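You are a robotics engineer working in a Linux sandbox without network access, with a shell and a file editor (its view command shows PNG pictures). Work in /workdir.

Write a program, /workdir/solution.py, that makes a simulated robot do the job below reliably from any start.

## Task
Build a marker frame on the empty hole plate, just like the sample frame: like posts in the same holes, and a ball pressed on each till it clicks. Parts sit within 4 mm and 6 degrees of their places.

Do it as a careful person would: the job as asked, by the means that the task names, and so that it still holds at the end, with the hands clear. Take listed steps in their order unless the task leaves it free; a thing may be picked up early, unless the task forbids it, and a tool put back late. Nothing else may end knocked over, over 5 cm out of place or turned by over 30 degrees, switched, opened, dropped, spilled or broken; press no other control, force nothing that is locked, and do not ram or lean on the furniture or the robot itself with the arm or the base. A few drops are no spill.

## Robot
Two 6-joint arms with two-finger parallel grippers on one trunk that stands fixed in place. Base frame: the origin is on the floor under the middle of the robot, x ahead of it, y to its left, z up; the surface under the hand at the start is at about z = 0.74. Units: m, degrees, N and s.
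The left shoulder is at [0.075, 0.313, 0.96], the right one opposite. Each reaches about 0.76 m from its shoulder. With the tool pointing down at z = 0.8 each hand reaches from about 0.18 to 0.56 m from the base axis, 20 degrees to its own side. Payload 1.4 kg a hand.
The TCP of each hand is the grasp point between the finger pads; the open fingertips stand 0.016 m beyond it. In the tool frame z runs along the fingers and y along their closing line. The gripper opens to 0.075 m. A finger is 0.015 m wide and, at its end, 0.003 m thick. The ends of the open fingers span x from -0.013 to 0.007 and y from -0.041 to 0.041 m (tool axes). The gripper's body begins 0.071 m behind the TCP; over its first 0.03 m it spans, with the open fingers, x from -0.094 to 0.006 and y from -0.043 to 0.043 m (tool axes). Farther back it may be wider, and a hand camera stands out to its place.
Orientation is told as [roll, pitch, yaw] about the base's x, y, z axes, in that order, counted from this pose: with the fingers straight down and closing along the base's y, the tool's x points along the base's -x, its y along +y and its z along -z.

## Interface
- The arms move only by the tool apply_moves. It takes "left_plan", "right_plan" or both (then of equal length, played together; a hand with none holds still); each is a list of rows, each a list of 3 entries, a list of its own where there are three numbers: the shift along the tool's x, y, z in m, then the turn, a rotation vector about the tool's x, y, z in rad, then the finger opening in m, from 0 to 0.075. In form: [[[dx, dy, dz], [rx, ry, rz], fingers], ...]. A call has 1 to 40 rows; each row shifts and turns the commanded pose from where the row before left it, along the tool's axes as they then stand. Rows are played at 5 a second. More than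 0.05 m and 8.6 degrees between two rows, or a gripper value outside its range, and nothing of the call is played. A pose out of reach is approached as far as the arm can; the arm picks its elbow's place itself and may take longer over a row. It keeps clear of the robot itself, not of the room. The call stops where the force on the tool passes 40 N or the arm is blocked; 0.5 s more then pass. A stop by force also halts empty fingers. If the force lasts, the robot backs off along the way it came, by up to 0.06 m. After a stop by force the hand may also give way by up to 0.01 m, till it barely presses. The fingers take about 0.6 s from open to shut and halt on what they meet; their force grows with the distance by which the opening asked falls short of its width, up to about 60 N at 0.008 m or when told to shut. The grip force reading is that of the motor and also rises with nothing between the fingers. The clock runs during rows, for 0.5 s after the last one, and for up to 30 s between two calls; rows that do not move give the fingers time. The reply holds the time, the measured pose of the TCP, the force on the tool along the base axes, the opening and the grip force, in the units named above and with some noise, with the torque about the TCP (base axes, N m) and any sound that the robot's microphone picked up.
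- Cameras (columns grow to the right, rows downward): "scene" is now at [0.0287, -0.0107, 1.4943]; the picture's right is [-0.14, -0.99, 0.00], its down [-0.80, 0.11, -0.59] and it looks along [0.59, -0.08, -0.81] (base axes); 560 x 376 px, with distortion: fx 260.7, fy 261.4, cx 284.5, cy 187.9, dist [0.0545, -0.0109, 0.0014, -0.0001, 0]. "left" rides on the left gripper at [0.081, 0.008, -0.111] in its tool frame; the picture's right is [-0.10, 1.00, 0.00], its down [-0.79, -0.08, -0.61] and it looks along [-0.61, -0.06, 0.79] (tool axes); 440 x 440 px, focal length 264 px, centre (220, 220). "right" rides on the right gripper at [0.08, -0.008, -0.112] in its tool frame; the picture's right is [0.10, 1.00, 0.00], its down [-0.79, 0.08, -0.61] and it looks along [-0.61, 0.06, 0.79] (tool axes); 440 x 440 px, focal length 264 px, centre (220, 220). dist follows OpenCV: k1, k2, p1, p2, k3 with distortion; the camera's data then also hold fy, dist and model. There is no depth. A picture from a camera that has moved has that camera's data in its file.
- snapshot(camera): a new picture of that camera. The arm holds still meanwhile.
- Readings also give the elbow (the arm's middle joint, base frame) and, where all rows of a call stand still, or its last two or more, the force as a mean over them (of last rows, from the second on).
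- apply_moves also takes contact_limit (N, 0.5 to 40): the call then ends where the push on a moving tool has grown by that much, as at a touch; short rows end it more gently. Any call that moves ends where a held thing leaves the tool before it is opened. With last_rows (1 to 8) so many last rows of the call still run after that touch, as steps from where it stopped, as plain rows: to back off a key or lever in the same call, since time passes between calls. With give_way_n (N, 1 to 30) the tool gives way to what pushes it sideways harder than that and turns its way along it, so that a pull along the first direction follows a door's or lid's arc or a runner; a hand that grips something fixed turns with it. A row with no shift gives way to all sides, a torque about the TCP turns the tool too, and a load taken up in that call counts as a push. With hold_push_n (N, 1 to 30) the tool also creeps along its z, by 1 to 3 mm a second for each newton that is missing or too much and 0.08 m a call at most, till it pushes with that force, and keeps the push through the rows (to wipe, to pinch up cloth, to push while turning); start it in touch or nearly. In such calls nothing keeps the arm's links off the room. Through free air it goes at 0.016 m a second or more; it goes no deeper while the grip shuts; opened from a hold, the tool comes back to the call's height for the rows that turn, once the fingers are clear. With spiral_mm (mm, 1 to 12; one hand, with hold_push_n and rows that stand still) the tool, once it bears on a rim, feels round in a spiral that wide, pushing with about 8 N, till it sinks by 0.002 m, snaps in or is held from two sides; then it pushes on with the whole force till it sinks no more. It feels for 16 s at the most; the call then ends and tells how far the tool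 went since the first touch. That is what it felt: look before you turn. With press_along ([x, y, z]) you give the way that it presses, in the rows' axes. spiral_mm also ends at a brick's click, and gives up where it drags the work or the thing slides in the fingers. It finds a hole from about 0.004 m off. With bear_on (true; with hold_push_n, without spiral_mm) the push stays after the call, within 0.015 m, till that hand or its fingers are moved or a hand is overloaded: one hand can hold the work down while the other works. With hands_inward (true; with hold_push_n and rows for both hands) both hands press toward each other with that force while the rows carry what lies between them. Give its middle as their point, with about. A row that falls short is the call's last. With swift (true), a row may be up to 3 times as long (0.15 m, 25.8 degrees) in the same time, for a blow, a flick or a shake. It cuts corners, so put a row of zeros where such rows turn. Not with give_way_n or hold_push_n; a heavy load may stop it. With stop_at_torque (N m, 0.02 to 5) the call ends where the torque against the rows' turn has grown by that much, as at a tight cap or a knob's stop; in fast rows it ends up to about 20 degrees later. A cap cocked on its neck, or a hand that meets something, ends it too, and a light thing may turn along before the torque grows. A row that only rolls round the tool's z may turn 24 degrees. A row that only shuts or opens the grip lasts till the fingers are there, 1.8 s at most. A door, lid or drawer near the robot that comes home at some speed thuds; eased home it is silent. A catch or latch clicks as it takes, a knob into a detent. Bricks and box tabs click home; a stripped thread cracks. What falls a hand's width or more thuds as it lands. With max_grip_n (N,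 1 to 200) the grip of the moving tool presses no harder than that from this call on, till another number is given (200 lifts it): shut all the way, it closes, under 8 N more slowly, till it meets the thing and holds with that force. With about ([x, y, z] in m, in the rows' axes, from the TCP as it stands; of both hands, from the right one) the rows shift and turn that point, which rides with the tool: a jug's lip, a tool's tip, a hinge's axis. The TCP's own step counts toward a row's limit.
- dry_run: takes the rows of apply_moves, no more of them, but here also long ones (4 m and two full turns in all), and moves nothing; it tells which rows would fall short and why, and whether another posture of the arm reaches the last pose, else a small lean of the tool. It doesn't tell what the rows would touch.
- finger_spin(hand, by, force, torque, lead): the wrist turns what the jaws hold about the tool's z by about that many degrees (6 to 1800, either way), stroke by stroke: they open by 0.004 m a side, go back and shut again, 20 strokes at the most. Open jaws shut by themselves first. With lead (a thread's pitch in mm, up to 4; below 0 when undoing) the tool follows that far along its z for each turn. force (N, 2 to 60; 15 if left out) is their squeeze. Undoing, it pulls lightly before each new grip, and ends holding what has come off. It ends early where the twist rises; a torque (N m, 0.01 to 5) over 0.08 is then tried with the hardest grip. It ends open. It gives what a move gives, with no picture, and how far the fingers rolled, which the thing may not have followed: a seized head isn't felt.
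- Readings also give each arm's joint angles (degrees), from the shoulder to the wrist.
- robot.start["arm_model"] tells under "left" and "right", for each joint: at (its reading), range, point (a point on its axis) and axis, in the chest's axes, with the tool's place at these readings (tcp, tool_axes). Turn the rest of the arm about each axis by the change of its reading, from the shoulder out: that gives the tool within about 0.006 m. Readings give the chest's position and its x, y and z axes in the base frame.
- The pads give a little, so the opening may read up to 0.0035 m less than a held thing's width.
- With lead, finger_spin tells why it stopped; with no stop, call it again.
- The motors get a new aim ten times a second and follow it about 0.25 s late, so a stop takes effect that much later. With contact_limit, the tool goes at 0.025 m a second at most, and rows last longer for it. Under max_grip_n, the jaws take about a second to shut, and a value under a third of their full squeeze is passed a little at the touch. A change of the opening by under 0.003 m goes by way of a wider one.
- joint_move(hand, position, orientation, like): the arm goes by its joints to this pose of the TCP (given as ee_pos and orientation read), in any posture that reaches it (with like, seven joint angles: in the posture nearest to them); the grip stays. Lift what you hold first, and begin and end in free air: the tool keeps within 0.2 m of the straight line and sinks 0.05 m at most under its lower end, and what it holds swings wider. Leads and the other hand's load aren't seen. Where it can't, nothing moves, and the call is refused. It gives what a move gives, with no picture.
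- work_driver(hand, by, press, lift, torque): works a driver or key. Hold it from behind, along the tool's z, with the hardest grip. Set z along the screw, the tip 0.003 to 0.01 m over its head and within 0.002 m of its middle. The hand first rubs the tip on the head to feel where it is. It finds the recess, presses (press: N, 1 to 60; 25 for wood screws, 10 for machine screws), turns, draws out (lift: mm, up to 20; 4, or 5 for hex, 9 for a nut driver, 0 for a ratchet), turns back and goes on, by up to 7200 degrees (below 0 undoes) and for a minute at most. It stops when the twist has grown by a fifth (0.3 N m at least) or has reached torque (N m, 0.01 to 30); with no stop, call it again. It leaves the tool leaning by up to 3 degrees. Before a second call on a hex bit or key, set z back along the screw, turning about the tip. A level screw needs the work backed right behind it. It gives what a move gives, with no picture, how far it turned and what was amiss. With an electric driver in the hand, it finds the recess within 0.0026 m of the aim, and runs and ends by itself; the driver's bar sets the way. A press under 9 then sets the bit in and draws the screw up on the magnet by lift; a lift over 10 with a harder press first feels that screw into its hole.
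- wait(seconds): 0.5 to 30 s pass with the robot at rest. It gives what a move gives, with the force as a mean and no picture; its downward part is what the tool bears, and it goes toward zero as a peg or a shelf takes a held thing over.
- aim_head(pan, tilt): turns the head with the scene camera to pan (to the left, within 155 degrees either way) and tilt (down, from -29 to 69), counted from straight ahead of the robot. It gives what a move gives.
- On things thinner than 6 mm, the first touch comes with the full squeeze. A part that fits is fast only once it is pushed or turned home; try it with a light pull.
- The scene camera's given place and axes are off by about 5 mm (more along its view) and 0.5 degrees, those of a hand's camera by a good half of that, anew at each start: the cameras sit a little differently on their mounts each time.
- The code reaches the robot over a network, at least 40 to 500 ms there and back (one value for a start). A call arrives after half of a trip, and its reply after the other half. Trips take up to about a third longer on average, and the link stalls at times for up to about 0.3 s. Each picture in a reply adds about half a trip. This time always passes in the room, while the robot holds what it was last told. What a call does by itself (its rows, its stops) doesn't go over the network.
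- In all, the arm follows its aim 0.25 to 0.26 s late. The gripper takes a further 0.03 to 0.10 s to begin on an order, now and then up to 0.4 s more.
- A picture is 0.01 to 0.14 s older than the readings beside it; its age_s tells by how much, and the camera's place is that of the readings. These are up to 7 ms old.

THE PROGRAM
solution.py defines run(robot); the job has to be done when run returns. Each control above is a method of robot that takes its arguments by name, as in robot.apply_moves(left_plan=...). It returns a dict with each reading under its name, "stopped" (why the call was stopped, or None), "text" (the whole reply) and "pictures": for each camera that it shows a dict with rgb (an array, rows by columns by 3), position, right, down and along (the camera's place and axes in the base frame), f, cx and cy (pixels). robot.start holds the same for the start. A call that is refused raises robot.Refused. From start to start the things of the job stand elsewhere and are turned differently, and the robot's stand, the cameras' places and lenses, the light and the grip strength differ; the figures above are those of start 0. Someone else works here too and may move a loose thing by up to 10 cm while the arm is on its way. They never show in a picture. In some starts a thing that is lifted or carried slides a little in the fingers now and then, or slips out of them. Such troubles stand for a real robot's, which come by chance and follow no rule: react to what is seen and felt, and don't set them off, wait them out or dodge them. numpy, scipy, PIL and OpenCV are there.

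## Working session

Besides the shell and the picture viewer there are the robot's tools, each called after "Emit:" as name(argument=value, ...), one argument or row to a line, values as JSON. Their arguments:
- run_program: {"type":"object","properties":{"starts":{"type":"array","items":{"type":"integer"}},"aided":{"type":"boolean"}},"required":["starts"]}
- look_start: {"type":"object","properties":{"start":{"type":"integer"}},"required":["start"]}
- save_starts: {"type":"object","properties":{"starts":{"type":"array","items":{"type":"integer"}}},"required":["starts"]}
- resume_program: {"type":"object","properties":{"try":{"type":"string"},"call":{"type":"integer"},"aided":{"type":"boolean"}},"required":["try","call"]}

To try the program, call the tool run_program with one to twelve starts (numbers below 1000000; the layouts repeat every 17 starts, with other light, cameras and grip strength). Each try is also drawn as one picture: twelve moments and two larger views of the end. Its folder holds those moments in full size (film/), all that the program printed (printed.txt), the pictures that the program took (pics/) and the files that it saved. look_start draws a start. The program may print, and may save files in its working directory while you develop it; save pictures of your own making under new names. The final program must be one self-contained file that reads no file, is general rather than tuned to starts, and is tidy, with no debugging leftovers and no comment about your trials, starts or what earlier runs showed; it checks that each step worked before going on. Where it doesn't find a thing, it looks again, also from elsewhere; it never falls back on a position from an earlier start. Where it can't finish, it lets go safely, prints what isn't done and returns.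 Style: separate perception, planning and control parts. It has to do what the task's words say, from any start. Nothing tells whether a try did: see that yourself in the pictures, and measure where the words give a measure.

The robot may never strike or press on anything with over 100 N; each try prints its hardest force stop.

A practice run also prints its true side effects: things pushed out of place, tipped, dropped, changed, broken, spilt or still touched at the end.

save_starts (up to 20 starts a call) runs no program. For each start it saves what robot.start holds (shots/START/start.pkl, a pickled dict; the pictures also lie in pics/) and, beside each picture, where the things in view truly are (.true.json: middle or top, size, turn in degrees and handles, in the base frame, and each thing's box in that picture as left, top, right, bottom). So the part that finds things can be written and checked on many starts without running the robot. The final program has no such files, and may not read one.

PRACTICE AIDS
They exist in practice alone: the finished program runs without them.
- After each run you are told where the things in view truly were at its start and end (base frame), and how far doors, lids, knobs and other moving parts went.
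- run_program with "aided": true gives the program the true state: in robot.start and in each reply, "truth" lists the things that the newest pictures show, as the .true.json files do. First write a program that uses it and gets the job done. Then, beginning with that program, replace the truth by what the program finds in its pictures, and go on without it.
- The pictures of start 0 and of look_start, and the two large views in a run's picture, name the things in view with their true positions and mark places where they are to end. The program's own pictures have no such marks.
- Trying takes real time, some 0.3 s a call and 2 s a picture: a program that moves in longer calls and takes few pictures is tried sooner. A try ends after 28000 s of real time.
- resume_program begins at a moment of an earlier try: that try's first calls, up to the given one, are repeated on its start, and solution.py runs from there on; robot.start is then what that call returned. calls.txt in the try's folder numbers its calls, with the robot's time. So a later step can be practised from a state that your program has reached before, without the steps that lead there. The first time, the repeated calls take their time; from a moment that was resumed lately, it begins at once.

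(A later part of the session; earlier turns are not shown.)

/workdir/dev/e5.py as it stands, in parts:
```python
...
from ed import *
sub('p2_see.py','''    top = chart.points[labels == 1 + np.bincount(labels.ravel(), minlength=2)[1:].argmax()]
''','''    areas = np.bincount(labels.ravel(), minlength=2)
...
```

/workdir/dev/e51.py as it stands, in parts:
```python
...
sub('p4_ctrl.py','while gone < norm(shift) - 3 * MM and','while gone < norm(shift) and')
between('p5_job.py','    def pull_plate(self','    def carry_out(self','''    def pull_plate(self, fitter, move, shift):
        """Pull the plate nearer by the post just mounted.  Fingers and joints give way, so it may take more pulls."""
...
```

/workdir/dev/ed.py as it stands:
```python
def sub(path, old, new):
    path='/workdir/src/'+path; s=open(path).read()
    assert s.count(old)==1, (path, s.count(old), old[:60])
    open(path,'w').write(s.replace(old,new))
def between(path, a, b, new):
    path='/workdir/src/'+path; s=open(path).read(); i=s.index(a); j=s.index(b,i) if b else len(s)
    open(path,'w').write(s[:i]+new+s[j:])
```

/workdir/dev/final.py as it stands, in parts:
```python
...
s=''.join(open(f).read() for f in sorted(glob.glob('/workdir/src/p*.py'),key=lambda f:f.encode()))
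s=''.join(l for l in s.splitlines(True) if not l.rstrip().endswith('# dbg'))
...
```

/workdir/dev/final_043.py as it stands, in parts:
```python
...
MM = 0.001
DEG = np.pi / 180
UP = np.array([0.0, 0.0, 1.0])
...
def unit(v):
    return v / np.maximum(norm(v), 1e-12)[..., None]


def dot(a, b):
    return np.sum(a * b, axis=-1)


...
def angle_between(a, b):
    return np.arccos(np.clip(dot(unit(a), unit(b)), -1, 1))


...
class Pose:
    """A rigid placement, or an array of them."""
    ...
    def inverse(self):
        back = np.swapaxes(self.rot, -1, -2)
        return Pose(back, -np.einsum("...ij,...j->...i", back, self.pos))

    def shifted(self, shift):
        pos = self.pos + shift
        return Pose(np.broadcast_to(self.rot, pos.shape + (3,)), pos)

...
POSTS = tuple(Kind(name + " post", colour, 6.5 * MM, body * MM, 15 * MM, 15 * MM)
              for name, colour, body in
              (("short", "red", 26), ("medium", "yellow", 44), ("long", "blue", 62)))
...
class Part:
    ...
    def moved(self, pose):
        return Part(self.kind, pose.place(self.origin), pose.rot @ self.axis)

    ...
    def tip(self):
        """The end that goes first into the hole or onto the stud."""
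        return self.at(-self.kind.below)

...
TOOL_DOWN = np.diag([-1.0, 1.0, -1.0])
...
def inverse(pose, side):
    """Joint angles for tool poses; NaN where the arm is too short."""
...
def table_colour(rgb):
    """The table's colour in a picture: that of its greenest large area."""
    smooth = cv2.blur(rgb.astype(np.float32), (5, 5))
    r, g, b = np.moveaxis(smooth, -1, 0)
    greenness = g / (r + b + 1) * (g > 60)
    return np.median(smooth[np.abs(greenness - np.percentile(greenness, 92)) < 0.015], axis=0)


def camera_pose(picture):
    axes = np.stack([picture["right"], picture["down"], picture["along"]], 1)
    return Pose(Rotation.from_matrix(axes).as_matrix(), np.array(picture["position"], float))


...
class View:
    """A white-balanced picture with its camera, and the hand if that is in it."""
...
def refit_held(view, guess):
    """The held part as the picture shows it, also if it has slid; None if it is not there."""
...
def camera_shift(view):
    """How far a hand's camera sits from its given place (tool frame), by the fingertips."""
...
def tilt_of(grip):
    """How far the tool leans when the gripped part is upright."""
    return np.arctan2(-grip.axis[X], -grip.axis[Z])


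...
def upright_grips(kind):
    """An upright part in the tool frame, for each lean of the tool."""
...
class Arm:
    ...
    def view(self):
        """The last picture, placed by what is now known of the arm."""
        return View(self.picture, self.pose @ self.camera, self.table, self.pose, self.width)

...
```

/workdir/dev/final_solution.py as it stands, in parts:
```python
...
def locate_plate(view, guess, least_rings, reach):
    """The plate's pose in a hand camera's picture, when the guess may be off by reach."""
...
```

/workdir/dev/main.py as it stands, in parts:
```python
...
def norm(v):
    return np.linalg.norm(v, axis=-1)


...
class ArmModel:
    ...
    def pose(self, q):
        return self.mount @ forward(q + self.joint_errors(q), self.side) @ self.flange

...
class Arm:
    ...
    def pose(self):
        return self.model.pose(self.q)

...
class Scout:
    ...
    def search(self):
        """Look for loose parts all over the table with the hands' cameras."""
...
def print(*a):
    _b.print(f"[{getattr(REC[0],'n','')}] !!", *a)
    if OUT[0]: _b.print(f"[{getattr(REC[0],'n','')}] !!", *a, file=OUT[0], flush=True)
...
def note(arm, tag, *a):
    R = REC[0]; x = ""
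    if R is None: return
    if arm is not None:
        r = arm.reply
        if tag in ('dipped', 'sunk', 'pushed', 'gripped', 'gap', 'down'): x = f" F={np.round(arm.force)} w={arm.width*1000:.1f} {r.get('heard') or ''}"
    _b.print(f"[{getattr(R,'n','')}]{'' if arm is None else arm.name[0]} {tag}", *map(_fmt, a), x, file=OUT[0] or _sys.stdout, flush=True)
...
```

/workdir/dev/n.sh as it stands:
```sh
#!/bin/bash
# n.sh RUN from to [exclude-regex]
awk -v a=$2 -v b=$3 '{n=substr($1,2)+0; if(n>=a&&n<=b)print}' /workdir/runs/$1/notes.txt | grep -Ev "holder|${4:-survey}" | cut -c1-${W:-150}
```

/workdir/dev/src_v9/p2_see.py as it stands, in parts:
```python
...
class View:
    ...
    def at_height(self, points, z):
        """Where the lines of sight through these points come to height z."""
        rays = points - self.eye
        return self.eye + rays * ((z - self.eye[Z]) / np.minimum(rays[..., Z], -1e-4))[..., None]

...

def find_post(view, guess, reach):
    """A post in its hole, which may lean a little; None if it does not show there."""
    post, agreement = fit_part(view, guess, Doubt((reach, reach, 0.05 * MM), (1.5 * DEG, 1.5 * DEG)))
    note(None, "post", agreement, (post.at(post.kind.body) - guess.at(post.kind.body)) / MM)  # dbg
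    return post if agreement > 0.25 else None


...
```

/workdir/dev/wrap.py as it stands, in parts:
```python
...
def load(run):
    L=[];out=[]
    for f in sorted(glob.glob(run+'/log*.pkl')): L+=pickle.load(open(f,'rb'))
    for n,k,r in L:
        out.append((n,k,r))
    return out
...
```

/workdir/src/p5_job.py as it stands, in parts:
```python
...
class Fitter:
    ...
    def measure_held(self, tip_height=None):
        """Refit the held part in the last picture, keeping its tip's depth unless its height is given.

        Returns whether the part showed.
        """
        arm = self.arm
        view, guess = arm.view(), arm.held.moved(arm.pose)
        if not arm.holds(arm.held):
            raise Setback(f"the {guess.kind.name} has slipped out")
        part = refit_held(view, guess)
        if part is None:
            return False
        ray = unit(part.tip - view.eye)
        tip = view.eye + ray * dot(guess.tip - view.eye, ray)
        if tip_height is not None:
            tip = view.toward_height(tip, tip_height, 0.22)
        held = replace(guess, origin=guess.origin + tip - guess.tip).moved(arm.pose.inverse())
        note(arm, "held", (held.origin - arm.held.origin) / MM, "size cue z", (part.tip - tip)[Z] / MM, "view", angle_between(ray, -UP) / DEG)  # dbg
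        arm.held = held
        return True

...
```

```bash
cd /workdir; for s in 1126 1194; do grep -E "PULLED" runs/046_start$s/notes.txt; done; W=150 dev/n.sh 046_start1126 283 313 "survey|held|steer" | head -24; echo; grep -h " held " runs/04[26]_*/notes.txt | python3 -c "
import sys,re,numpy as np
big=[]
for l in sys.stdin:
    m=re.search(r'held \[(.*?)\] size cue z (\S+) view (\S+)',l)
    if m:
        v=np.array(m[1].split(),float)
        if np.linalg.norm(v)>3: big.append((np.linalg.norm(v).round(1),v.tolist(),m[2],m[3]))
print(len(big))
for b in sorted(big)[::-1][:25]: print(b)
"
```

```text
[104] PULLED 8.23 
[102] PULLED 8.66 
[289] MOVE 1 b@[450.6 -66.6 772. ] ball at B2 36.00 2.51 True None 
[291] !! the ball is not where it was
[299] MOVE 1 b@[420.8 203.2 780. ] ball at C3 25.00 1.40 True None 
[301] !! the ball is not where it was
[309] MOVE 1 b@[459.5 214.  780. ] ball at D3 20.00 1.46 True None 
[311] !! the ball is not where it was

9
(np.float64(8.5), [7.71, -3.17, 1.87], '4.18', '68.86')
(np.float64(7.1), [6.89, -1.02, 1.54], '1.19', '66.91')
(np.float64(6.6), [5.92, -0.57, 2.79], '-3.18', '61.08')
(np.float64(5.7), [4.4, -3.53, 0.36], '4.23', '66.41')
(np.float64(5.2), [1.03, -0.27, -5.05], '0.16', '57.86')
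(np.float64(4.6), [1.39, -0.25, -4.35], '0.95', '77.20')
(np.float64(3.2), [3.11, -0.13, 0.83], '-1.88', '44.91')
(np.float64(3.2), [-2.76, -0.3, -1.53], '3.90', '61.72')
(np.float64(3.0), [-2.53, 0.99, -1.34], '0.41', '62.24')
```

```bash
cd /workdir && python3 - <<'E'
import cv2,numpy as np
ims=[]
for r,n in [('044_start1118','141_left'),('044_start1118','145_left'),('044_start1118','148_left'),('044_start1118','153_left'),('044_start1118','315_left'),('044_start1118','083_left')]:
    p=cv2.imread(f'runs/{r}/pics/{n}.png')[::-1,::-1][190:330,175:275]
    p=cv2.resize(np.ascontiguousarray(p),None,fx=2.6,fy=2.6,interpolation=cv2.INTER_CUBIC); p=np.clip(p*1.6,0,255).astype(np.uint8)
    cv2.putText(p,n,(5,20),0,0.6,(0,0,255),2); ims.append(p)
cv2.imwrite('dev/v/m.png',np.hstack(ims))
E
grep -n "MOVE" runs/046_start1118/notes.txt | head -4 | cut -c1-150
```

```text
36:[56] MOVE 1 m@[408.  288.5 760. ] medium post at D3 15.00 0.03 True None 
76:[85] MOVE 1 s@[531.5 261.8 755. ] short post at A1 10.00 0.33 True None 
112:[111] MOVE 1 s@[531.   22.1 755. ] short post at D1 25.00 1.15 True None 
147:[136] MOVE 1 m@[468.5 314.  760. ] medium post at B2 10.00 0.25 True None 
```

View /workdir/dev/v/m.png

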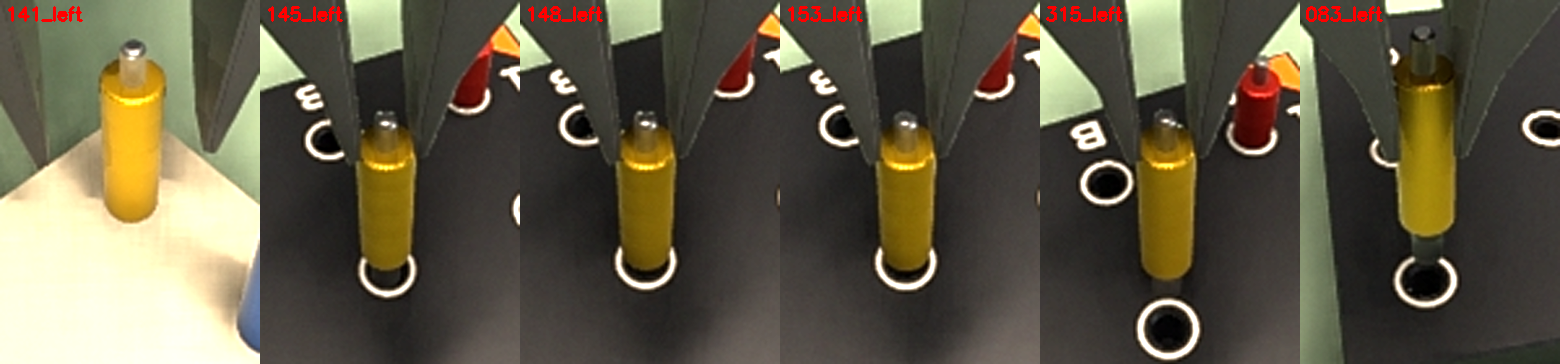

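```bash
cd /workdir && cat > dev/t_slide.py <<'E'
import sys,json; sys.path.insert(0,'/workdir/dev')
from final_043 import *
run='runs/044_start1118/pics/'
def pic(n):
    p=json.load(open(run+n+'.json')); p['rgb']=cv2.imread(run+n+'.png')[...,::-1].copy(); return p
r=np.array([[-0.10,1,0],[-0.79,-0.08,-0.61],[-0.61,-0.06,0.79]]).T
import pickle
st=json.load(open('start0/pics/000_left.json'))
tool0=Pose(Rotation.from_euler('xyz',[1.2,-1.0,0.8],degrees=True).as_matrix()@TOOL_DOWN,np.array([0.3094,0.5415,0.9613]))
given=tool0.inverse()@camera_pose(st)
p=pic('017_left'); table=table_colour(p['rgb']); tool=camera_pose(p)@given.inverse()
sh=camera_shift(View(p,camera_pose(p),table,tool,0.075)); print('shift',sh)
cam=given.shifted(sh)
kind=POSTS[1]
for n in ['083_left','145_left','148_left','153_left','185_left']:
    p=pic(n); tool=camera_pose(p)@given.inverse(); view=View(p,tool@cam,table,tool,0.0113)
    grip=min(upright_grips(kind),key=lambda g:angle_between(tool.rot@g.axis,UP))
    guess=grip.moved(tool); part=refit_held(view,guess)
    if part is None: print(n,'none'); continue
    ray=unit(part.tip-view.eye); tip=view.eye+ray*dot(guess.tip-view.eye,ray)
    down=ray*ray[Z]-UP; sunk=dot(tip-guess.tip,down)/dot(down,down)
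    print(n,'tilt %.0f'%(tilt_of(grip)/DEG),'apparent',((tip-guess.tip)/MM).round(1),'|down| %.2f sunk %.1f'%(norm(down),sunk/MM),'fit z %.1f'%((part.tip-guess.tip)[Z]/MM),
          'tip z const %.4f slid %.4f'%(tip[Z],guess.tip[Z]-sunk))
E
python3 dev/t_slide.py
```

```text
shift [ 0.00010208  0.00248004 -0.00220945]
083_left tilt 15 apparent [ 0.8 -0.7  0.8] |down| 0.62 sunk -2.1 fit z 1.2 tip z const 0.7716 slid 0.7729
145_left tilt 5 apparent [-3.5  3.4 -2.6] |down| 0.47 sunk 11.8 fit z -2.7 tip z const 0.7840 slid 0.7747
148_left tilt 5 apparent [-4.1  4.1 -3. ] |down| 0.46 sunk 14.2 fit z -3.7 tip z const 0.7710 slid 0.7598
153_left tilt 5 apparent [-3.7  3.5 -2.6] |down| 0.46 sunk 12.2 fit z -2.3 tip z const 0.7714 slid 0.7618
185_left tilt 5 apparent [-3.6  3.5 -2.7] |down| 0.47 sunk 12.1 fit z -2.7 tip z const 0.7708 slid 0.7613
```

```bash
cd /workdir && cat > dev/e52.py <<'E'
import sys; sys.path.insert(0,'/workdir/dev')
from ed import *
sub('p2_see.py','''def find_post(view, guess, reach):''','''def tip_in_sight(view, before, seen):
    """Where a held part's tip is on the line of sight through seen: as far off as before.

    But a steep view shows only a little of a slide, so there a clear shift downward is taken for one.
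    """
    ray = unit(seen - view.eye)
    tip = view.eye + ray * dot(before - view.eye, ray)
    downward = ray * ray[Z] - UP
    shift = dot(tip - before, unit(downward))
    if shift > 4 * MM and 0.3 < norm(downward) < 0.75:
        return view.at_height(tip, before[Z] - shift / norm(downward))
    return tip


def find_post(view, guess, reach):''')
sub('p5_job.py','''        ray = unit(part.tip - view.eye)
        tip = view.eye + ray * dot(guess.tip - view.eye, ray)
''','''        tip = tip_in_sight(view, guess.tip, part.tip)
''')
sub('p5_job.py','''        held = replace(guess, origin=guess.origin + tip - guess.tip).moved(arm.pose.inverse())
        note(arm, "held", (held.origin - arm.held.origin) / MM, "size cue z", (part.tip - tip)[Z] / MM, "view", angle_between(ray, -UP) / DEG)  # dbg
        arm.held = held
''','''        note(arm, "held", (tip - guess.tip) @ arm.pose.rot / MM, "size cue z", (part.tip - tip)[Z] / MM, "view", angle_between(tip - view.eye, -UP) / DEG)  # dbg
        arm.held = replace(guess, origin=guess.origin + tip - guess.tip).moved(arm.pose.inverse())
''')
sub('p5_job.py','''"""Refit the held part in the last picture, keeping its tip's depth unless its height is given.

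        Returns whether the part showed.
        """''','''"""Refit the held part in the last picture, to its tip's height if that is known; returns whether it showed."""''')
E
python3 dev/e52.py; grep -n "sight = sight or locate_plate" -A4 src/p5_job.py
```

```text
129:        sight = sight or locate_plate(view, expected, max(least_rings, 4), reach)
130-        note(arm, "plate not seen") if sight is None else note(arm, "plate", sight.rings, (sight.pose.pos - self.calibration.plate.pos) / MM, turn_vector(sight.pose.rot @ self.calibration.plate.rot.T) / DEG)  # dbg
131-        return sight
132-
133-    def sight_plate(self, arm, least_rings, learn=True):
```

```bash
cd /workdir && python3 - <<'E'
import sys; sys.path.insert(0,'/workdir/dev')
from ed import *
between('p5_job.py','        sight = sight or locate_plate(view','    def sight_plate','''        return sight or locate_plate(view, expected, max(least_rings, 4), reach)

''')
E
bash dev/build.sh && python3 dev/final.py && cp dev/final_solution.py solution.py; grep -nE "note\(|dbg|truth|open\(" solution.py; python3 dev/undef.py | grep -v "unused local"; diff dev/final_043.py solution.py; rm -rf dev/src_v10; cp -r src dev/src_v10; cp solution.py dev/final_047.py; python3 -c "
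import solution as s, numpy as np
class V:
    eye=np.array([0,0,.15]); at_height=s.View.at_height
b=np.array([.08,0,0.]); print(s.tip_in_sight(V(),b,b+[0,0,-.015]), s.tip_in_sight(V(),b,b+[0,0,-.002]))"
```

```text
2710 lines; longest 119
1087a1088,1101
> def tip_in_sight(view, before, seen):
>     """Where a held part's tip is on the line of sight through seen: as far off as before.
> 
>     But a steep view shows only a little of a slide, so there a clear shift downward is taken for one.
>     """
>     ray = unit(seen - view.eye)
>     tip = view.eye + ray * dot(before - view.eye, ray)
>     downward = ray * ray[Z] - UP
>     shift = dot(tip - before, unit(downward))
>     if shift > 4 * MM and 0.3 < norm(downward) < 0.75:
>         return view.at_height(tip, before[Z] - shift / norm(downward))
>     return tip
> 
> 
2019,2026c2033,2044
<     def drag(self, shift):
<         """Pull what the fingers hold along the table, making up for the joints' give."""
<         most = np.array([5, 3, 3, 14, 10, 5]) * DEG
<         end = self.pose.shifted(shift - 1 * MM * UP)
<         aim = self.lead(self.q)
<         for goal in [*self.model.joints(straight(self.pose, end, 4 * MM)), self.model.joints(end)]:
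<             aim = goal + np.clip(aim - self.q, -most, most) - 0.3 * (goal - self.q)
<             self.play([aim, aim])
---
>     def drag(self, point, shift):
>         """Pull a point of the tool along the table, with a force that grows till it follows and stays down."""
>         start, way = self.pose, unit(shift)
>         force, gone = 6 * way - 2 * UP, 0.0
>         while gone < norm(shift) and norm(force) < 22:
>             goal = self.model.joints(start.shifted((gone + 4 * MM) * way))
>             give = jacobian(self.q, self.side, point)[:3].T @ force / STIFFNESS
>             if not self.play([self.lead(goal, np.sign(goal - self.q)) + give] * 2):
>                 break
>             moved = self.pose.place(point) - start.place(point)
>             force = force + way * (moved @ way < gone + 2 * MM) - UP * (moved[Z] > 1.5 * MM)
>             gone = moved @ way
2155,2156c2173
<         sight = sight or locate_plate(view, expected, max(least_rings, 4), reach)
<         return sight
---
>         return sight or locate_plate(view, expected, max(least_rings, 4), reach)
2350,2353c2367
<         """Refit the held part in the last picture, keeping its tip's depth unless its height is given.
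< 
<         Returns whether the part showed.
<         """
---
>         """Refit the held part in the last picture, to its tip's height if that is known; returns whether it showed."""
2361,2362c2375
<         ray = unit(part.tip - view.eye)
<         tip = view.eye + ray * dot(guess.tip - view.eye, ray)
---
>         tip = tip_in_sight(view, guess.tip, part.tip)
2365,2366c2378
<         held = replace(guess, origin=guess.origin + tip - guess.tip).moved(arm.pose.inverse())
<         arm.held = held
---
>         arm.held = replace(guess, origin=guess.origin + tip - guess.tip).moved(arm.pose.inverse())
2488a2501,2502
>         if find_post(arm.view(), move.slot.on(plate), 1 * MM) is None:
>             raise Setback(f"the {move.slot} does not show")
2494,2495c2508,2509
<     def pull(self, shift):
<         """Shift the plate by the mounted post in the fingers, and let go."""
---
>     def pull(self, slot, shift):
>         """Shift the plate by the mounted post in the fingers, see that the post is home again, and let go."""
2497,2498c2511,2512
<         tip, arm.held = arm.held.tip, None
<         arm.drag(shift)
---
>         scout.update(filled=self.layout.filled - {slot})
>         arm.drag(arm.held.tip, shift)
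2501c2515,2517
<         arm.push(tip, -4 * UP)
---
>         if not arm.holds(arm.held) or not self.press_home(slot):
>             raise Setback(f"the {slot} has not stayed in place")
>         scout.fill(slot)
2565c2581
<         self.doubtful = False    # a failed step may have changed the frame
---
>         self.doubtful = False    # a pull or a failed step may have changed the frame
2615,2618c2631
<         """Pull the plate nearer by the post just mounted.
< 
<         Fingers and joints give way, so further pulls make up for what the first falls short.
<         """
---
>         """Pull the plate nearer by the post just mounted.  Fingers and joints give way, so it may take more pulls."""
2620c2633,2634
<         goal, length, self.pulled = scout.layout.plate.pos + shift, norm(shift), True
---
>         goal, left = scout.layout.plate.pos + shift, norm(shift)
>         self.pulled = self.doubtful = True
2624,2625c2638
<             fitter.pull(length * way)
<             expected = scout.layout.plate.pos
---
>             fitter.pull(move.slot, left * way)
2628,2629c2641,2642
<             left, short = (np.array([goal, expected]) - scout.layout.plate.pos) @ way
<             if not 8 * MM < left < LONGEST_PULL + 3 * MM:
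---
>             left = (goal - scout.layout.plate.pos) @ way
>             if not 13 * MM < left < LONGEST_PULL + 3 * MM:
2631d2643
<             length = left + np.clip(0.7 * short, 0, 12 * MM)
[ 0.08   0.    -0.015] [ 0.0791757   0.         -0.00043384]
```

Emit:
run_program(
  starts=[1200,1201,1202,1203,1204,1205,1206,1207,1208,1209,1210,1211],
)

```text
start 1200: the program ran to its end; ended at 817 s after 441 calls; force stops 0; side effects: none; picture: runs/047_start1200/film.png
truly, at the start (base frame, m): hole plate middle [0.485, 0.077, 0.75], turned 93.0 degrees; short post middle [0.555, 0.412, 0.765], turned -41.0 degrees; short post middle [0.591, 0.25, 0.765], turned -140.0 degrees; medium post middle [0.428, 0.311, 0.779], turned -121.0 degrees; medium post middle [0.493, 0.321, 0.779], turned -121.0 degrees; long post middle [0.449, 0.249, 0.788], turned -121.0 degrees; long post middle [0.471, 0.285, 0.788], turned -121.0 degrees; marker ball middle [0.499, -0.127, 0.768], turned 91.0 degrees; marker ball middle [0.623, -0.119, 0.756], turned -11.0 degrees; marker ball middle [0.5, -0.223, 0.756], turned 48.0 degrees; marker ball middle [0.606, 0.0, 0.756], turned 112.0 degrees; marker ball middle [0.42, -0.167, 0.756], turned 131.0 degrees; marker ball middle [0.651, -0.205, 0.751], turned -143.0 degrees; post holder middle [0.45, 0.298, 0.75], turned -121.0 degrees; ball holder middle [0.514, -0.137, 0.748], turned -82.0 degrees
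truly, at the end (base frame, m): hole plate middle [0.485, 0.077, 0.75], turned 93.0 degrees; short post middle [0.527, 0.158, 0.77], turned -65.0 degrees; short post middle [0.534, 0.009, 0.77], turned 167.0 degrees; medium post middle [0.482, 0.056, 0.779], turned -139.0 degrees; medium post middle [0.427, 0.154, 0.779], turned -176.0 degrees; long post middle [0.434, 0.004, 0.788], turned -152.0 degrees; long post middle [0.429, 0.104, 0.788], turned -169.0 degrees; marker ball middle [0.434, 0.004, 0.838], turned 108.0 degrees; marker ball middle [0.427, 0.154, 0.82], turned 19.0 degrees; marker ball middle [0.534, 0.008, 0.802], turned 0.0 degrees; marker ball middle [0.527, 0.158, 0.802], turned 100.0 degrees; marker ball middle [0.482, 0.057, 0.82], turned 154.0 degrees; marker ball middle [0.429, 0.104, 0.838], turned -87.0 degrees; post holder middle [0.449, 0.298, 0.75], turned -122.0 degrees; ball holder middle [0.514, -0.137, 0.748], turned -82.0 degrees
the ball is not where it was
The frame is complete.

start 1201: the program ran to its end; ended at 712 s after 404 calls; force stops 0; side effects: none; picture: runs/047_start1201/film.png
truly, at the start (base frame, m): hole plate middle [0.555, 0.087, 0.75], turned -83.0 degrees; short post middle [0.386, 0.403, 0.765], turned 104.0 degrees; short post middle [0.416, -0.012, 0.765], turned 74.0 degrees; medium post middle [0.387, 0.29, 0.779], turned -65.0 degrees; medium post middle [0.414, 0.349, 0.779], turned -65.0 degrees; long post middle [0.45, 0.273, 0.788], turned -65.0 degrees; long post middle [0.432, 0.311, 0.788], turned -65.0 degrees; marker ball middle [0.601, -0.063, 0.756], turned 12.0 degrees; marker ball middle [0.412, 0.187, 0.756], turned -174.0 degrees; marker ball middle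 [0.523, -0.055, 0.756], turned -64.0 degrees; marker ball middle [0.443, -0.125, 0.756], turned -105.0 degrees; marker ball middle [0.634, -0.116, 0.756], turned -9.0 degrees; marker ball middle [0.413, -0.179, 0.756], turned -128.0 degrees; post holder middle [0.409, 0.3, 0.75], turned -65.0 degrees; ball holder middle [0.525, -0.14, 0.748], turned -90.0 degrees
truly, at the end (base frame, m): hole plate middle [0.555, 0.087, 0.75], turned -83.0 degrees; short post middle [0.5, 0.152, 0.77], turned 67.0 degrees; short post middle [0.519, 0.003, 0.77], turned 68.0 degrees; medium post middle [0.556, 0.109, 0.779], turned -84.0 degrees; medium post middle [0.619, 0.016, 0.779], turned -74.0 degrees; long post middle [0.599, 0.165, 0.788], turned -72.0 degrees; long post middle [0.612, 0.065, 0.788], turned -77.0 degrees; marker ball middle [0.519, 0.003, 0.802], turned 24.0 degrees; marker ball middle [0.5, 0.152, 0.802], turned -175.0 degrees; marker ball middle [0.556, 0.109, 0.82], turned -99.0 degrees; marker ball middle [0.599, 0.165, 0.838], turned -75.0 degrees; marker ball middle [0.619, 0.016, 0.82], turned -4.0 degrees; marker ball middle [0.612, 0.065, 0.838], turned -103.0 degrees; post holder middle [0.409, 0.3, 0.75], turned -65.0 degrees; ball holder middle [0.525, -0.14, 0.748], turned -90.0 degrees
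The frame is complete.

start 1202: the program ran to its end; ended at 840 s after 458 calls; force stops 0; side effects: none; picture: runs/047_start1202/film.png
truly, at the start (base frame, m): hole plate middle [0.54, 0.004, 0.75], turned -89.0 degrees; short post middle [0.678, 0.21, 0.765], turned 113.0 degrees; short post middle [0.646, -0.076, 0.765], turned -165.0 degrees; medium post middle [0.39, 0.235, 0.779], turned -120.0 degrees; long post middle [0.413, 0.174, 0.788], turned -120.0 degrees; long post middle [0.434, 0.21, 0.788], turned -120.0 degrees; marker ball middle [0.453, -0.37, 0.756], turned -66.0 degrees; marker ball middle [0.406, -0.133, 0.756], turned -73.0 degrees; marker ball middle [0.647, -0.268, 0.756], turned -126.0 degrees; marker ball middle [0.485, -0.168, 0.756], turned -70.0 degrees; marker ball middle [0.507, -0.355, 0.756], turned -165.0 degrees; marker ball middle [0.424, -0.227, 0.756], turned -118.0 degrees; post holder middle [0.412, 0.223, 0.75], turned -120.0 degrees; ball holder middle [0.509, -0.241, 0.748], turned -87.0 degrees
truly, at the end (base frame, m): hole plate middle [0.54, 0.004, 0.75], turned -89.0 degrees; short post middle [0.495, -0.075, 0.77], turned 77.0 degrees; short post middle [0.494, 0.075, 0.77], turned -153.0 degrees; medium post middle [0.544, 0.025, 0.779], turned -138.0 degrees; medium post middle [0.595, -0.074, 0.779], turned -81.0 degrees; long post middle [0.595, -0.024, 0.788], turned -155.0 degrees; long post middle [0.593, 0.076, 0.788], turned -131.0 degrees; marker ball middle [0.595, -0.074, 0.82], turned -12.0 degrees; marker ball middle [0.593, 0.076, 0.838], turned -43.0 degrees; marker ball middle [0.595, -0.024, 0.838], turned -102.0 degrees; marker ball middle [0.495,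 -0.075, 0.802], turned 44.0 degrees; marker ball middle [0.544, 0.025, 0.82], turned -129.0 degrees; marker ball middle [0.494, 0.075, 0.802], turned -94.0 degrees; post holder middle [0.412, 0.223, 0.75], turned -120.0 degrees; ball holder middle [0.509, -0.241, 0.748], turned -87.0 degrees
The frame is complete.

start 1203: the program ran to its end; ended at 832 s after 422 calls; force stops 0; side effects: none; picture: runs/047_start1203/film.png
truly, at the start (base frame, m): hole plate middle [0.353, 0.034, 0.75], turned 65.0 degrees; short post middle [0.539, 0.029, 0.765], turned -29.0 degrees; short post middle [0.534, 0.266, 0.765], turned 140.0 degrees; medium post middle [0.411, 0.291, 0.779], turned -107.0 degrees; medium post middle [0.471, 0.317, 0.779], turned -107.0 degrees; long post middle [0.447, 0.236, 0.788], turned -107.0 degrees; long post middle [0.459, 0.276, 0.788], turned -107.0 degrees; marker ball middle [0.586, -0.276, 0.756], turned -117.0 degrees; marker ball middle [0.619, 0.125, 0.756], turned 119.0 degrees; marker ball middle [0.426, -0.156, 0.756], turned -12.0 degrees; marker ball middle [0.551, 0.115, 0.756], turned 166.0 degrees; marker ball middle [0.418, -0.22, 0.756], turned 65.0 degrees; marker ball middle [0.646, -0.054, 0.756], turned 1.0 degrees; post holder middle [0.435, 0.284, 0.75], turned -107.0 degrees; ball holder middle [0.525, -0.19, 0.748], turned -90.0 degrees
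truly, at the end (base frame, m): hole plate middle [0.353, 0.034, 0.75], turned 65.0 degrees; short post middle [0.429, 0.086, 0.77], turned -29.0 degrees; short post middle [0.365, -0.05, 0.77], turned 86.0 degrees; medium post middle [0.338, 0.128, 0.779], turned -136.0 degrees; medium post middle [0.341, 0.016, 0.779], turned 170.0 degrees; long post middle [0.274, -0.008, 0.788], turned -167.0 degrees; long post middle [0.317, 0.083, 0.788], turned 176.0 degrees; marker ball middle [0.338, 0.128, 0.82], turned -62.0 degrees; marker ball middle [0.341, 0.016, 0.82], turned 83.0 degrees; marker ball middle [0.317, 0.083, 0.838], turned 23.0 degrees; marker ball middle [0.429, 0.086, 0.802], turned 155.0 degrees; marker ball middle [0.274, -0.008, 0.838], turned 105.0 degrees; marker ball middle [0.366, -0.05, 0.802], turned 14.0 degrees; post holder middle [0.435, 0.284, 0.75], turned -107.0 degrees; ball holder middle [0.525, -0.19, 0.748], turned -90.0 degrees
The frame is complete.

start 1204: the program ran to its end; ended at 819 s after 447 calls; force stops 0; side effects: none; picture: runs/047_start1204/film.png
truly, at the start (base frame, m): hole plate middle [0.553, -0.088, 0.75], turned -89.0 degrees; short post middle [0.748, 0.136, 0.765], turned 39.0 degrees; short post middle [0.376, 0.035, 0.765], turned 125.0 degrees; medium post middle [0.513, 0.169, 0.779], turned -74.0 degrees; medium post middle [0.55, 0.223, 0.779], turned -74.0 degrees; long post middle [0.573, 0.142, 0.788], turned -74.0 degrees; long post middle [0.561, 0.183, 0.788], turned -74.0 degrees; marker ball middle [0.403, -0.073, 0.756], turned -21.0 degrees; marker ball middle [0.422, -0.374, 0.756], turned -91.0 degrees; marker ball middle [0.644, -0.28, 0.756], turned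 44.0 degrees; marker ball middle [0.418, -0.2, 0.756], turned 81.0 degrees; marker ball middle [0.528, -0.238, 0.756], turned -170.0 degrees; ball holder middle [0.572, -0.31, 0.748], turned -104.0 degrees; post holder middle [0.537, 0.176, 0.75], turned -74.0 degrees
truly, at the end (base frame, m): hole plate middle [0.553, -0.088, 0.75], turned -89.0 degrees; short post middle [0.509, -0.169, 0.77], turned 29.0 degrees; short post middle [0.506, -0.018, 0.77], turned 106.0 degrees; medium post middle [0.609, -0.166, 0.779], turned -110.0 degrees; medium post middle [0.557, -0.068, 0.779], turned -86.0 degrees; long post middle [0.608, -0.116, 0.788], turned -103.0 degrees; long post middle [0.606, -0.016, 0.788], turned -86.0 degrees; marker ball middle [0.609, -0.166, 0.82], turned -44.0 degrees; marker ball middle [0.606, -0.016, 0.838], turned -48.0 degrees; marker ball middle [0.506, -0.018, 0.802], turned -72.0 degrees; marker ball middle [0.608, -0.116, 0.838], turned 97.0 degrees; marker ball middle [0.557, -0.068, 0.82], turned 93.0 degrees; marker ball middle [0.509, -0.169, 0.802], turned -134.0 degrees; ball holder middle [0.572, -0.31, 0.748], turned -104.0 degrees; post holder middle [0.536, 0.175, 0.75], turned -74.0 degrees
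The frame is complete.

start 1205: the program ran to its end; ended at 761 s after 442 calls; force stops 0; side effects: none; picture: runs/047_start1205/film.png
truly, at the start (base frame, m): hole plate middle [0.494, 0.068, 0.75], turned 31.0 degrees; short post middle [0.521, 0.367, 0.765], turned -33.0 degrees; short post middle [0.349, 0.298, 0.765], turned -138.0 degrees; medium post middle [0.464, 0.277, 0.779], turned -90.0 degrees; medium post middle [0.514, 0.319, 0.779], turned -90.0 degrees; long post middle [0.514, 0.235, 0.788], turned -90.0 degrees; long post middle [0.514, 0.277, 0.788], turned -90.0 degrees; marker ball middle [0.642, -0.109, 0.756], turned 10.0 degrees; marker ball middle [0.644, -0.166, 0.756], turned -92.0 degrees; marker ball middle [0.402, -0.145, 0.756], turned 133.0 degrees; marker ball middle [0.614, -0.086, 0.754], turned -94.0 degrees; marker ball middle [0.461, -0.096, 0.756], turned 130.0 degrees; ball holder middle [0.525, -0.14, 0.748], turned -90.0 degrees; post holder middle [0.489, 0.277, 0.75], turned -90.0 degrees
truly, at the end (base frame, m): hole plate middle [0.494, 0.068, 0.75], turned 31.0 degrees; short post middle [0.457, -0.008, 0.77], turned -100.0 degrees; short post middle [0.585, 0.069, 0.77], turned 169.0 degrees; medium post middle [0.534, 0.155, 0.779], turned -101.0 degrees; medium post middle [0.474, 0.06, 0.779], turned -120.0 degrees; long post middle [0.405, 0.078, 0.788], turned -73.0 degrees; long post middle [0.491, 0.129, 0.788], turned -72.0 degrees; marker ball middle [0.474, 0.06, 0.82], turned 33.0 degrees; marker ball middle [0.405, 0.078, 0.838], turned 111.0 degrees; marker ball middle [0.585, 0.069, 0.802], turned -69.0 degrees; marker ball middle [0.534, 0.155, 0.82], turned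 -179.0 degrees; marker ball middle [0.492, 0.129, 0.838], turned -16.0 degrees; marker ball middle [0.457, -0.008, 0.802], turned 165.0 degrees; post holder middle [0.489, 0.277, 0.75], turned -90.0 degrees; ball holder middle [0.525, -0.14, 0.748], turned -90.0 degrees
The frame is complete.

start 1206: the program ran to its end; ended at 828 s after 394 calls; force stops 0; side effects: none; picture: runs/047_start1206/film.png
truly, at the start (base frame, m): hole plate middle [0.534, 0.016, 0.75], turned -90.0 degrees; short post middle [0.662, 0.21, 0.765], turned 54.0 degrees; short post middle [0.421, 0.077, 0.765], turned 17.0 degrees; medium post middle [0.488, 0.234, 0.779], turned -91.0 degrees; medium post middle [0.538, 0.275, 0.779], turned -91.0 degrees; long post middle [0.537, 0.191, 0.788], turned -91.0 degrees; long post middle [0.538, 0.233, 0.788], turned -91.0 degrees; marker ball middle [0.432, -0.217, 0.756], turned 124.0 degrees; marker ball middle [0.617, -0.163, 0.756], turned -156.0 degrees; marker ball middle [0.631, -0.291, 0.756], turned -158.0 degrees; marker ball middle [0.467, -0.358, 0.756], turned -176.0 degrees; marker ball middle [0.615, -0.344, 0.756], turned 165.0 degrees; marker ball middle [0.452, -0.285, 0.756], turned 22.0 degrees; post holder middle [0.513, 0.234, 0.75], turned -91.0 degrees; ball holder middle [0.525, -0.24, 0.748], turned -90.0 degrees
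truly, at the end (base frame, m): hole plate middle [0.534, 0.016, 0.75], turned -90.0 degrees; short post middle [0.489, -0.064, 0.77], turned 18.0 degrees; short post middle [0.488, 0.086, 0.77], turned 23.0 degrees; medium post middle [0.538, 0.037, 0.779], turned -114.0 degrees; medium post middle [0.589, -0.063, 0.779], turned -90.0 degrees; long post middle [0.588, 0.087, 0.788], turned -102.0 degrees; long post middle [0.588, -0.013, 0.788], turned -84.0 degrees; marker ball middle [0.588, 0.087, 0.838], turned 155.0 degrees; marker ball middle [0.589, -0.063, 0.82], turned -137.0 degrees; marker ball middle [0.488, 0.086, 0.802], turned -118.0 degrees; marker ball middle [0.489, -0.064, 0.802], turned -134.0 degrees; marker ball middle [0.588, -0.013, 0.838], turned -159.0 degrees; marker ball middle [0.538, 0.037, 0.82], turned 57.0 degrees; post holder middle [0.512, 0.234, 0.75], turned -91.0 degrees; ball holder middle [0.525, -0.24, 0.748], turned -90.0 degrees
The frame is complete.

start 1207: the program ran to its end; ended at 731 s after 377 calls; force stops 0; side effects: none; picture: runs/047_start1207/film.png
truly, at the start (base frame, m): hole plate middle [0.501, 0.048, 0.75], turned -36.0 degrees; short post middle [0.348, 0.238, 0.765], turned -143.0 degrees; short post middle [0.47, 0.349, 0.765], turned -22.0 degrees; medium post middle [0.473, 0.251, 0.779], turned -87.0 degrees; medium post middle [0.521, 0.295, 0.779], turned -87.0 degrees; long post middle [0.525, 0.211, 0.788], turned -87.0 degrees; long post middle [0.523, 0.253, 0.788], turned -87.0 degrees; marker ball middle [0.408, -0.104, 0.756], turned 20.0 degrees; marker ball middle [0.518, -0.107, 0.756], turned -175.0 degrees; marker ball middle [0.636, -0.2, 0.756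], turned 129.0 degrees; marker ball middle [0.409, -0.27, 0.756], turned -151.0 degrees; marker ball middle [0.532, -0.297, 0.756], turned -126.0 degrees; marker ball middle [0.431, -0.174, 0.756], turned -30.0 degrees; post holder middle [0.498, 0.252, 0.75], turned -87.0 degrees; ball holder middle [0.525, -0.19, 0.748], turned -90.0 degrees
truly, at the end (base frame, m): hole plate middle [0.501, 0.048, 0.75], turned -36.0 degrees; short post middle [0.417, 0.053, 0.77], turned -168.0 degrees; short post middle [0.538, -0.036, 0.77], turned -58.0 degrees; medium post middle [0.486, 0.064, 0.779], turned -111.0 degrees; medium post middle [0.597, 0.045, 0.779], turned -58.0 degrees; long post middle [0.476, 0.133, 0.788], turned -59.0 degrees; long post middle [0.556, 0.075, 0.788], turned -105.0 degrees; marker ball middle [0.556, 0.074, 0.838], turned 45.0 degrees; marker ball middle [0.538, -0.036, 0.802], turned 125.0 degrees; marker ball middle [0.476, 0.133, 0.838], turned 165.0 degrees; marker ball middle [0.417, 0.053, 0.802], turned -110.0 degrees; marker ball middle [0.486, 0.064, 0.82], turned -84.0 degrees; marker ball middle [0.597, 0.045, 0.82], turned -1.0 degrees; post holder middle [0.498, 0.252, 0.75], turned -87.0 degrees; ball holder middle [0.525, -0.19, 0.748], turned -90.0 degrees
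The frame is complete.

start 1208: the program ran to its end; ended at 1065 s after 521 calls; force stops 0; side effects: none; picture: runs/047_start1208/film.png
truly, at the start (base frame, m): hole plate middle [0.435, -0.064, 0.75], turned 37.0 degrees; short post middle [0.339, 0.226, 0.765], turned -83.0 degrees; short post middle [0.695, 0.077, 0.765], turned 48.0 degrees; medium post middle [0.499, 0.182, 0.779], turned -79.0 degrees; medium post middle [0.54, 0.232, 0.779], turned -79.0 degrees; long post middle [0.555, 0.15, 0.788], turned -79.0 degrees; long post middle [0.548, 0.191, 0.788], turned -79.0 degrees; marker ball middle [0.409, -0.234, 0.756], turned 143.0 degrees; marker ball middle [0.614, 0.007, 0.756], turned 144.0 degrees; marker ball middle [0.642, -0.282, 0.756], turned -94.0 degrees; marker ball middle [0.427, -0.373, 0.756], turned 178.0 degrees; marker ball middle [0.483, -0.352, 0.768], turned 137.0 degrees; marker ball middle [0.52, -0.195, 0.755], turned 61.0 degrees; ball holder middle [0.509, -0.293, 0.748], turned -96.0 degrees; post holder middle [0.523, 0.186, 0.75], turned -79.0 degrees
truly, at the end (base frame, m): hole plate middle [0.435, -0.064, 0.75], turned 37.0 degrees; short post middle [0.406, -0.144, 0.77], turned -96.0 degrees; short post middle [0.526, -0.054, 0.77], turned 24.0 degrees; medium post middle [0.466, 0.026, 0.779], turned -110.0 degrees; medium post middle [0.416, -0.074, 0.779], turned -121.0 degrees; long post middle [0.426, -0.004, 0.788], turned -68.0 degrees; long post middle [0.346, -0.064, 0.788], turned -97.0 degrees; marker ball middle [0.346, -0.064, 0.838], turned 173.0 degrees; marker ball middle [0.526, -0.054, 0.802], turned 137.0 degrees; marker ball middle [0.466, 0.026, 0.82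], turned -35.0 degrees; marker ball middle [0.406, -0.144, 0.802], turned -146.0 degrees; marker ball middle [0.426, -0.004, 0.838], turned -176.0 degrees; marker ball middle [0.416, -0.074, 0.82], turned 176.0 degrees; ball holder middle [0.509, -0.293, 0.748], turned -96.0 degrees; post holder middle [0.523, 0.187, 0.75], turned -79.0 degrees
the ball is not where it was
the ball is not where it was
the ball is not where it was
The frame is complete.

start 1209: the program ran to its end; ended at 813 s after 401 calls; force stops 0; side effects: none; picture: runs/047_start1209/film.png
truly, at the start (base frame, m): hole plate middle [0.395, 0.0, 0.75], turned 173.0 degrees; short post middle [0.57, 0.095, 0.765], turned -63.0 degrees; short post middle [0.389, 0.15, 0.765], turned -135.0 degrees; medium post middle [0.404, 0.254, 0.779], turned -65.0 degrees; medium post middle [0.432, 0.313, 0.779], turned -65.0 degrees; long post middle [0.467, 0.237, 0.788], turned -65.0 degrees; long post middle [0.449, 0.275, 0.788], turned -65.0 degrees; marker ball middle [0.618, -0.139, 0.756], turned -52.0 degrees; marker ball middle [0.446, -0.214, 0.756], turned 100.0 degrees; marker ball middle [0.509, -0.316, 0.756], turned 146.0 degrees; marker ball middle [0.49, 0.125, 0.756], turned -116.0 degrees; marker ball middle [0.627, 0.025, 0.756], turned 179.0 degrees; marker ball middle [0.574, -0.276, 0.756], turned 61.0 degrees; post holder middle [0.427, 0.264, 0.75], turned -65.0 degrees; ball holder middle [0.525, -0.19, 0.748], turned -90.0 degrees
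truly, at the end (base frame, m): hole plate middle [0.395, 0.0, 0.75], turned 173.0 degrees; short post middle [0.471, 0.036, 0.77], turned -75.0 degrees; short post middle [0.323, 0.055, 0.77], turned -153.0 degrees; medium post middle [0.415, -0.007, 0.779], turned -113.0 degrees; medium post middle [0.31, -0.044, 0.779], turned 167.0 degrees; long post middle [0.359, -0.051, 0.788], turned -84.0 degrees; long post middle [0.459, -0.063, 0.788], turned -101.0 degrees; marker ball middle [0.459, -0.063, 0.838], turned -68.0 degrees; marker ball middle [0.323, 0.055, 0.802], turned 141.0 degrees; marker ball middle [0.359, -0.05, 0.838], turned -178.0 degrees; marker ball middle [0.31, -0.044, 0.82], turned -140.0 degrees; marker ball middle [0.471, 0.036, 0.802], turned 161.0 degrees; marker ball middle [0.415, -0.007, 0.82], turned 138.0 degrees; post holder middle [0.427, 0.264, 0.75], turned -65.0 degrees; ball holder middle [0.525, -0.19, 0.748], turned -90.0 degrees
the ball has moved
The frame is complete.

start 1210: the program ran to its end; ended at 792 s after 432 calls; force stops 0; side effects: none; picture: runs/047_start1210/film.png
truly, at the start (base frame, m): hole plate middle [0.406, -0.125, 0.75], turned -14.0 degrees; short post middle [0.559, -0.111, 0.765], turned -168.0 degrees; short post middle [0.573, 0.086, 0.765], turned 152.0 degrees; medium post middle [0.406, 0.101, 0.779], turned -98.0 degrees; medium post middle [0.461, 0.136, 0.779], turned -98.0 degrees; long post middle [0.449, 0.052, 0.788], turned -98.0 degrees; long post middle [0.455, 0.094, 0.788], turned -98.0 degrees; marker ball middle [0.636, -0.067, 0.756], turned 159.0 degrees; marker ball middle [0.608, -0.431, 0.756], turned 103.0 degrees; marker ball middle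 [0.454, -0.274, 0.756], turned 67.0 degrees; marker ball middle [0.433, -0.402, 0.756], turned 163.0 degrees; marker ball middle [0.603, -0.013, 0.756], turned 148.0 degrees; marker ball middle [0.666, -0.185, 0.751], turned -1.0 degrees; post holder middle [0.431, 0.098, 0.75], turned -98.0 degrees; ball holder middle [0.579, -0.33, 0.748], turned -80.0 degrees
truly, at the end (base frame, m): hole plate middle [0.406, -0.125, 0.75], turned -14.0 degrees; short post middle [0.472, -0.188, 0.77], turned -169.0 degrees; short post middle [0.326, -0.153, 0.77], turned 134.0 degrees; medium post middle [0.495, -0.091, 0.779], turned -99.0 degrees; medium post middle [0.387, -0.116, 0.779], turned -116.0 degrees; long post middle [0.35, -0.056, 0.788], turned -93.0 degrees; long post middle [0.447, -0.079, 0.788], turned -76.0 degrees; marker ball middle [0.387, -0.116, 0.82], turned 154.0 degrees; marker ball middle [0.495, -0.091, 0.82], turned 140.0 degrees; marker ball middle [0.35, -0.056, 0.838], turned 104.0 degrees; marker ball middle [0.472, -0.188, 0.802], turned -167.0 degrees; marker ball middle [0.447, -0.08, 0.838], turned 128.0 degrees; marker ball middle [0.326, -0.153, 0.802], turned -24.0 degrees; ball holder middle [0.579, -0.33, 0.748], turned -80.0 degrees; post holder middle [0.43, 0.098, 0.75], turned -98.0 degrees
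the ball is not where it was
The frame is complete.

start 1211: the program ran to its end; ended at 884 s after 518 calls; force stops 0; side effects: none; picture: runs/047_start1211/film.png
truly, at the start (base frame, m): hole plate middle [0.658, 0.059, 0.75], turned 95.0 degrees; short post middle [0.577, 0.273, 0.765], turned 83.0 degrees; short post middle [0.539, 0.286, 0.765], turned 159.0 degrees; medium post middle [0.425, 0.262, 0.779], turned -77.0 degrees; medium post middle [0.464, 0.314, 0.779], turned -77.0 degrees; long post middle [0.483, 0.232, 0.788], turned -77.0 degrees; long post middle [0.474, 0.273, 0.788], turned -77.0 degrees; marker ball middle [0.459, -0.132, 0.768], turned 74.0 degrees; marker ball middle [0.583, -0.235, 0.756], turned -31.0 degrees; marker ball middle [0.465, -0.004, 0.756], turned 177.0 degrees; marker ball middle [0.686, -0.18, 0.756], turned 92.0 degrees; marker ball middle [0.482, -0.224, 0.756], turned -28.0 degrees; marker ball middle [0.512, -0.267, 0.756], turned 97.0 degrees; post holder middle [0.449, 0.267, 0.75], turned -77.0 degrees; ball holder middle [0.503, -0.121, 0.748], turned -85.0 degrees
truly, at the end (base frame, m): hole plate middle [0.624, 0.07, 0.75], turned 88.0 degrees; short post middle [0.667, -0.003, 0.77], turned -6.0 degrees; short post middle [0.674, 0.147, 0.77], turned 147.0 degrees; medium post middle [0.62, 0.049, 0.779], turned -97.0 degrees; medium post middle [0.573, 0.151, 0.779], turned -24.0 degrees; long post middle [0.572, 0.101, 0.788], turned -90.0 degrees; long post middle [0.568, 0.001, 0.788], turned -77.0 degrees; marker ball middle [0.674, 0.147, 0.802], turned 104.0 degrees; marker ball middle [0.572, 0.101, 0.838], turned 3.0 degrees; marker ball middle [0.574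, 0.151, 0.82], turned -158.0 degrees; marker ball middle [0.567, 0.001, 0.838], turned 111.0 degrees; marker ball middle [0.667, -0.003, 0.802], turned -4.0 degrees; marker ball middle [0.62, 0.049, 0.82], turned 90.0 degrees; post holder middle [0.449, 0.267, 0.75], turned -77.0 degrees; ball holder middle [0.503, -0.121, 0.748], turned -85.0 degrees
The frame is complete.
```

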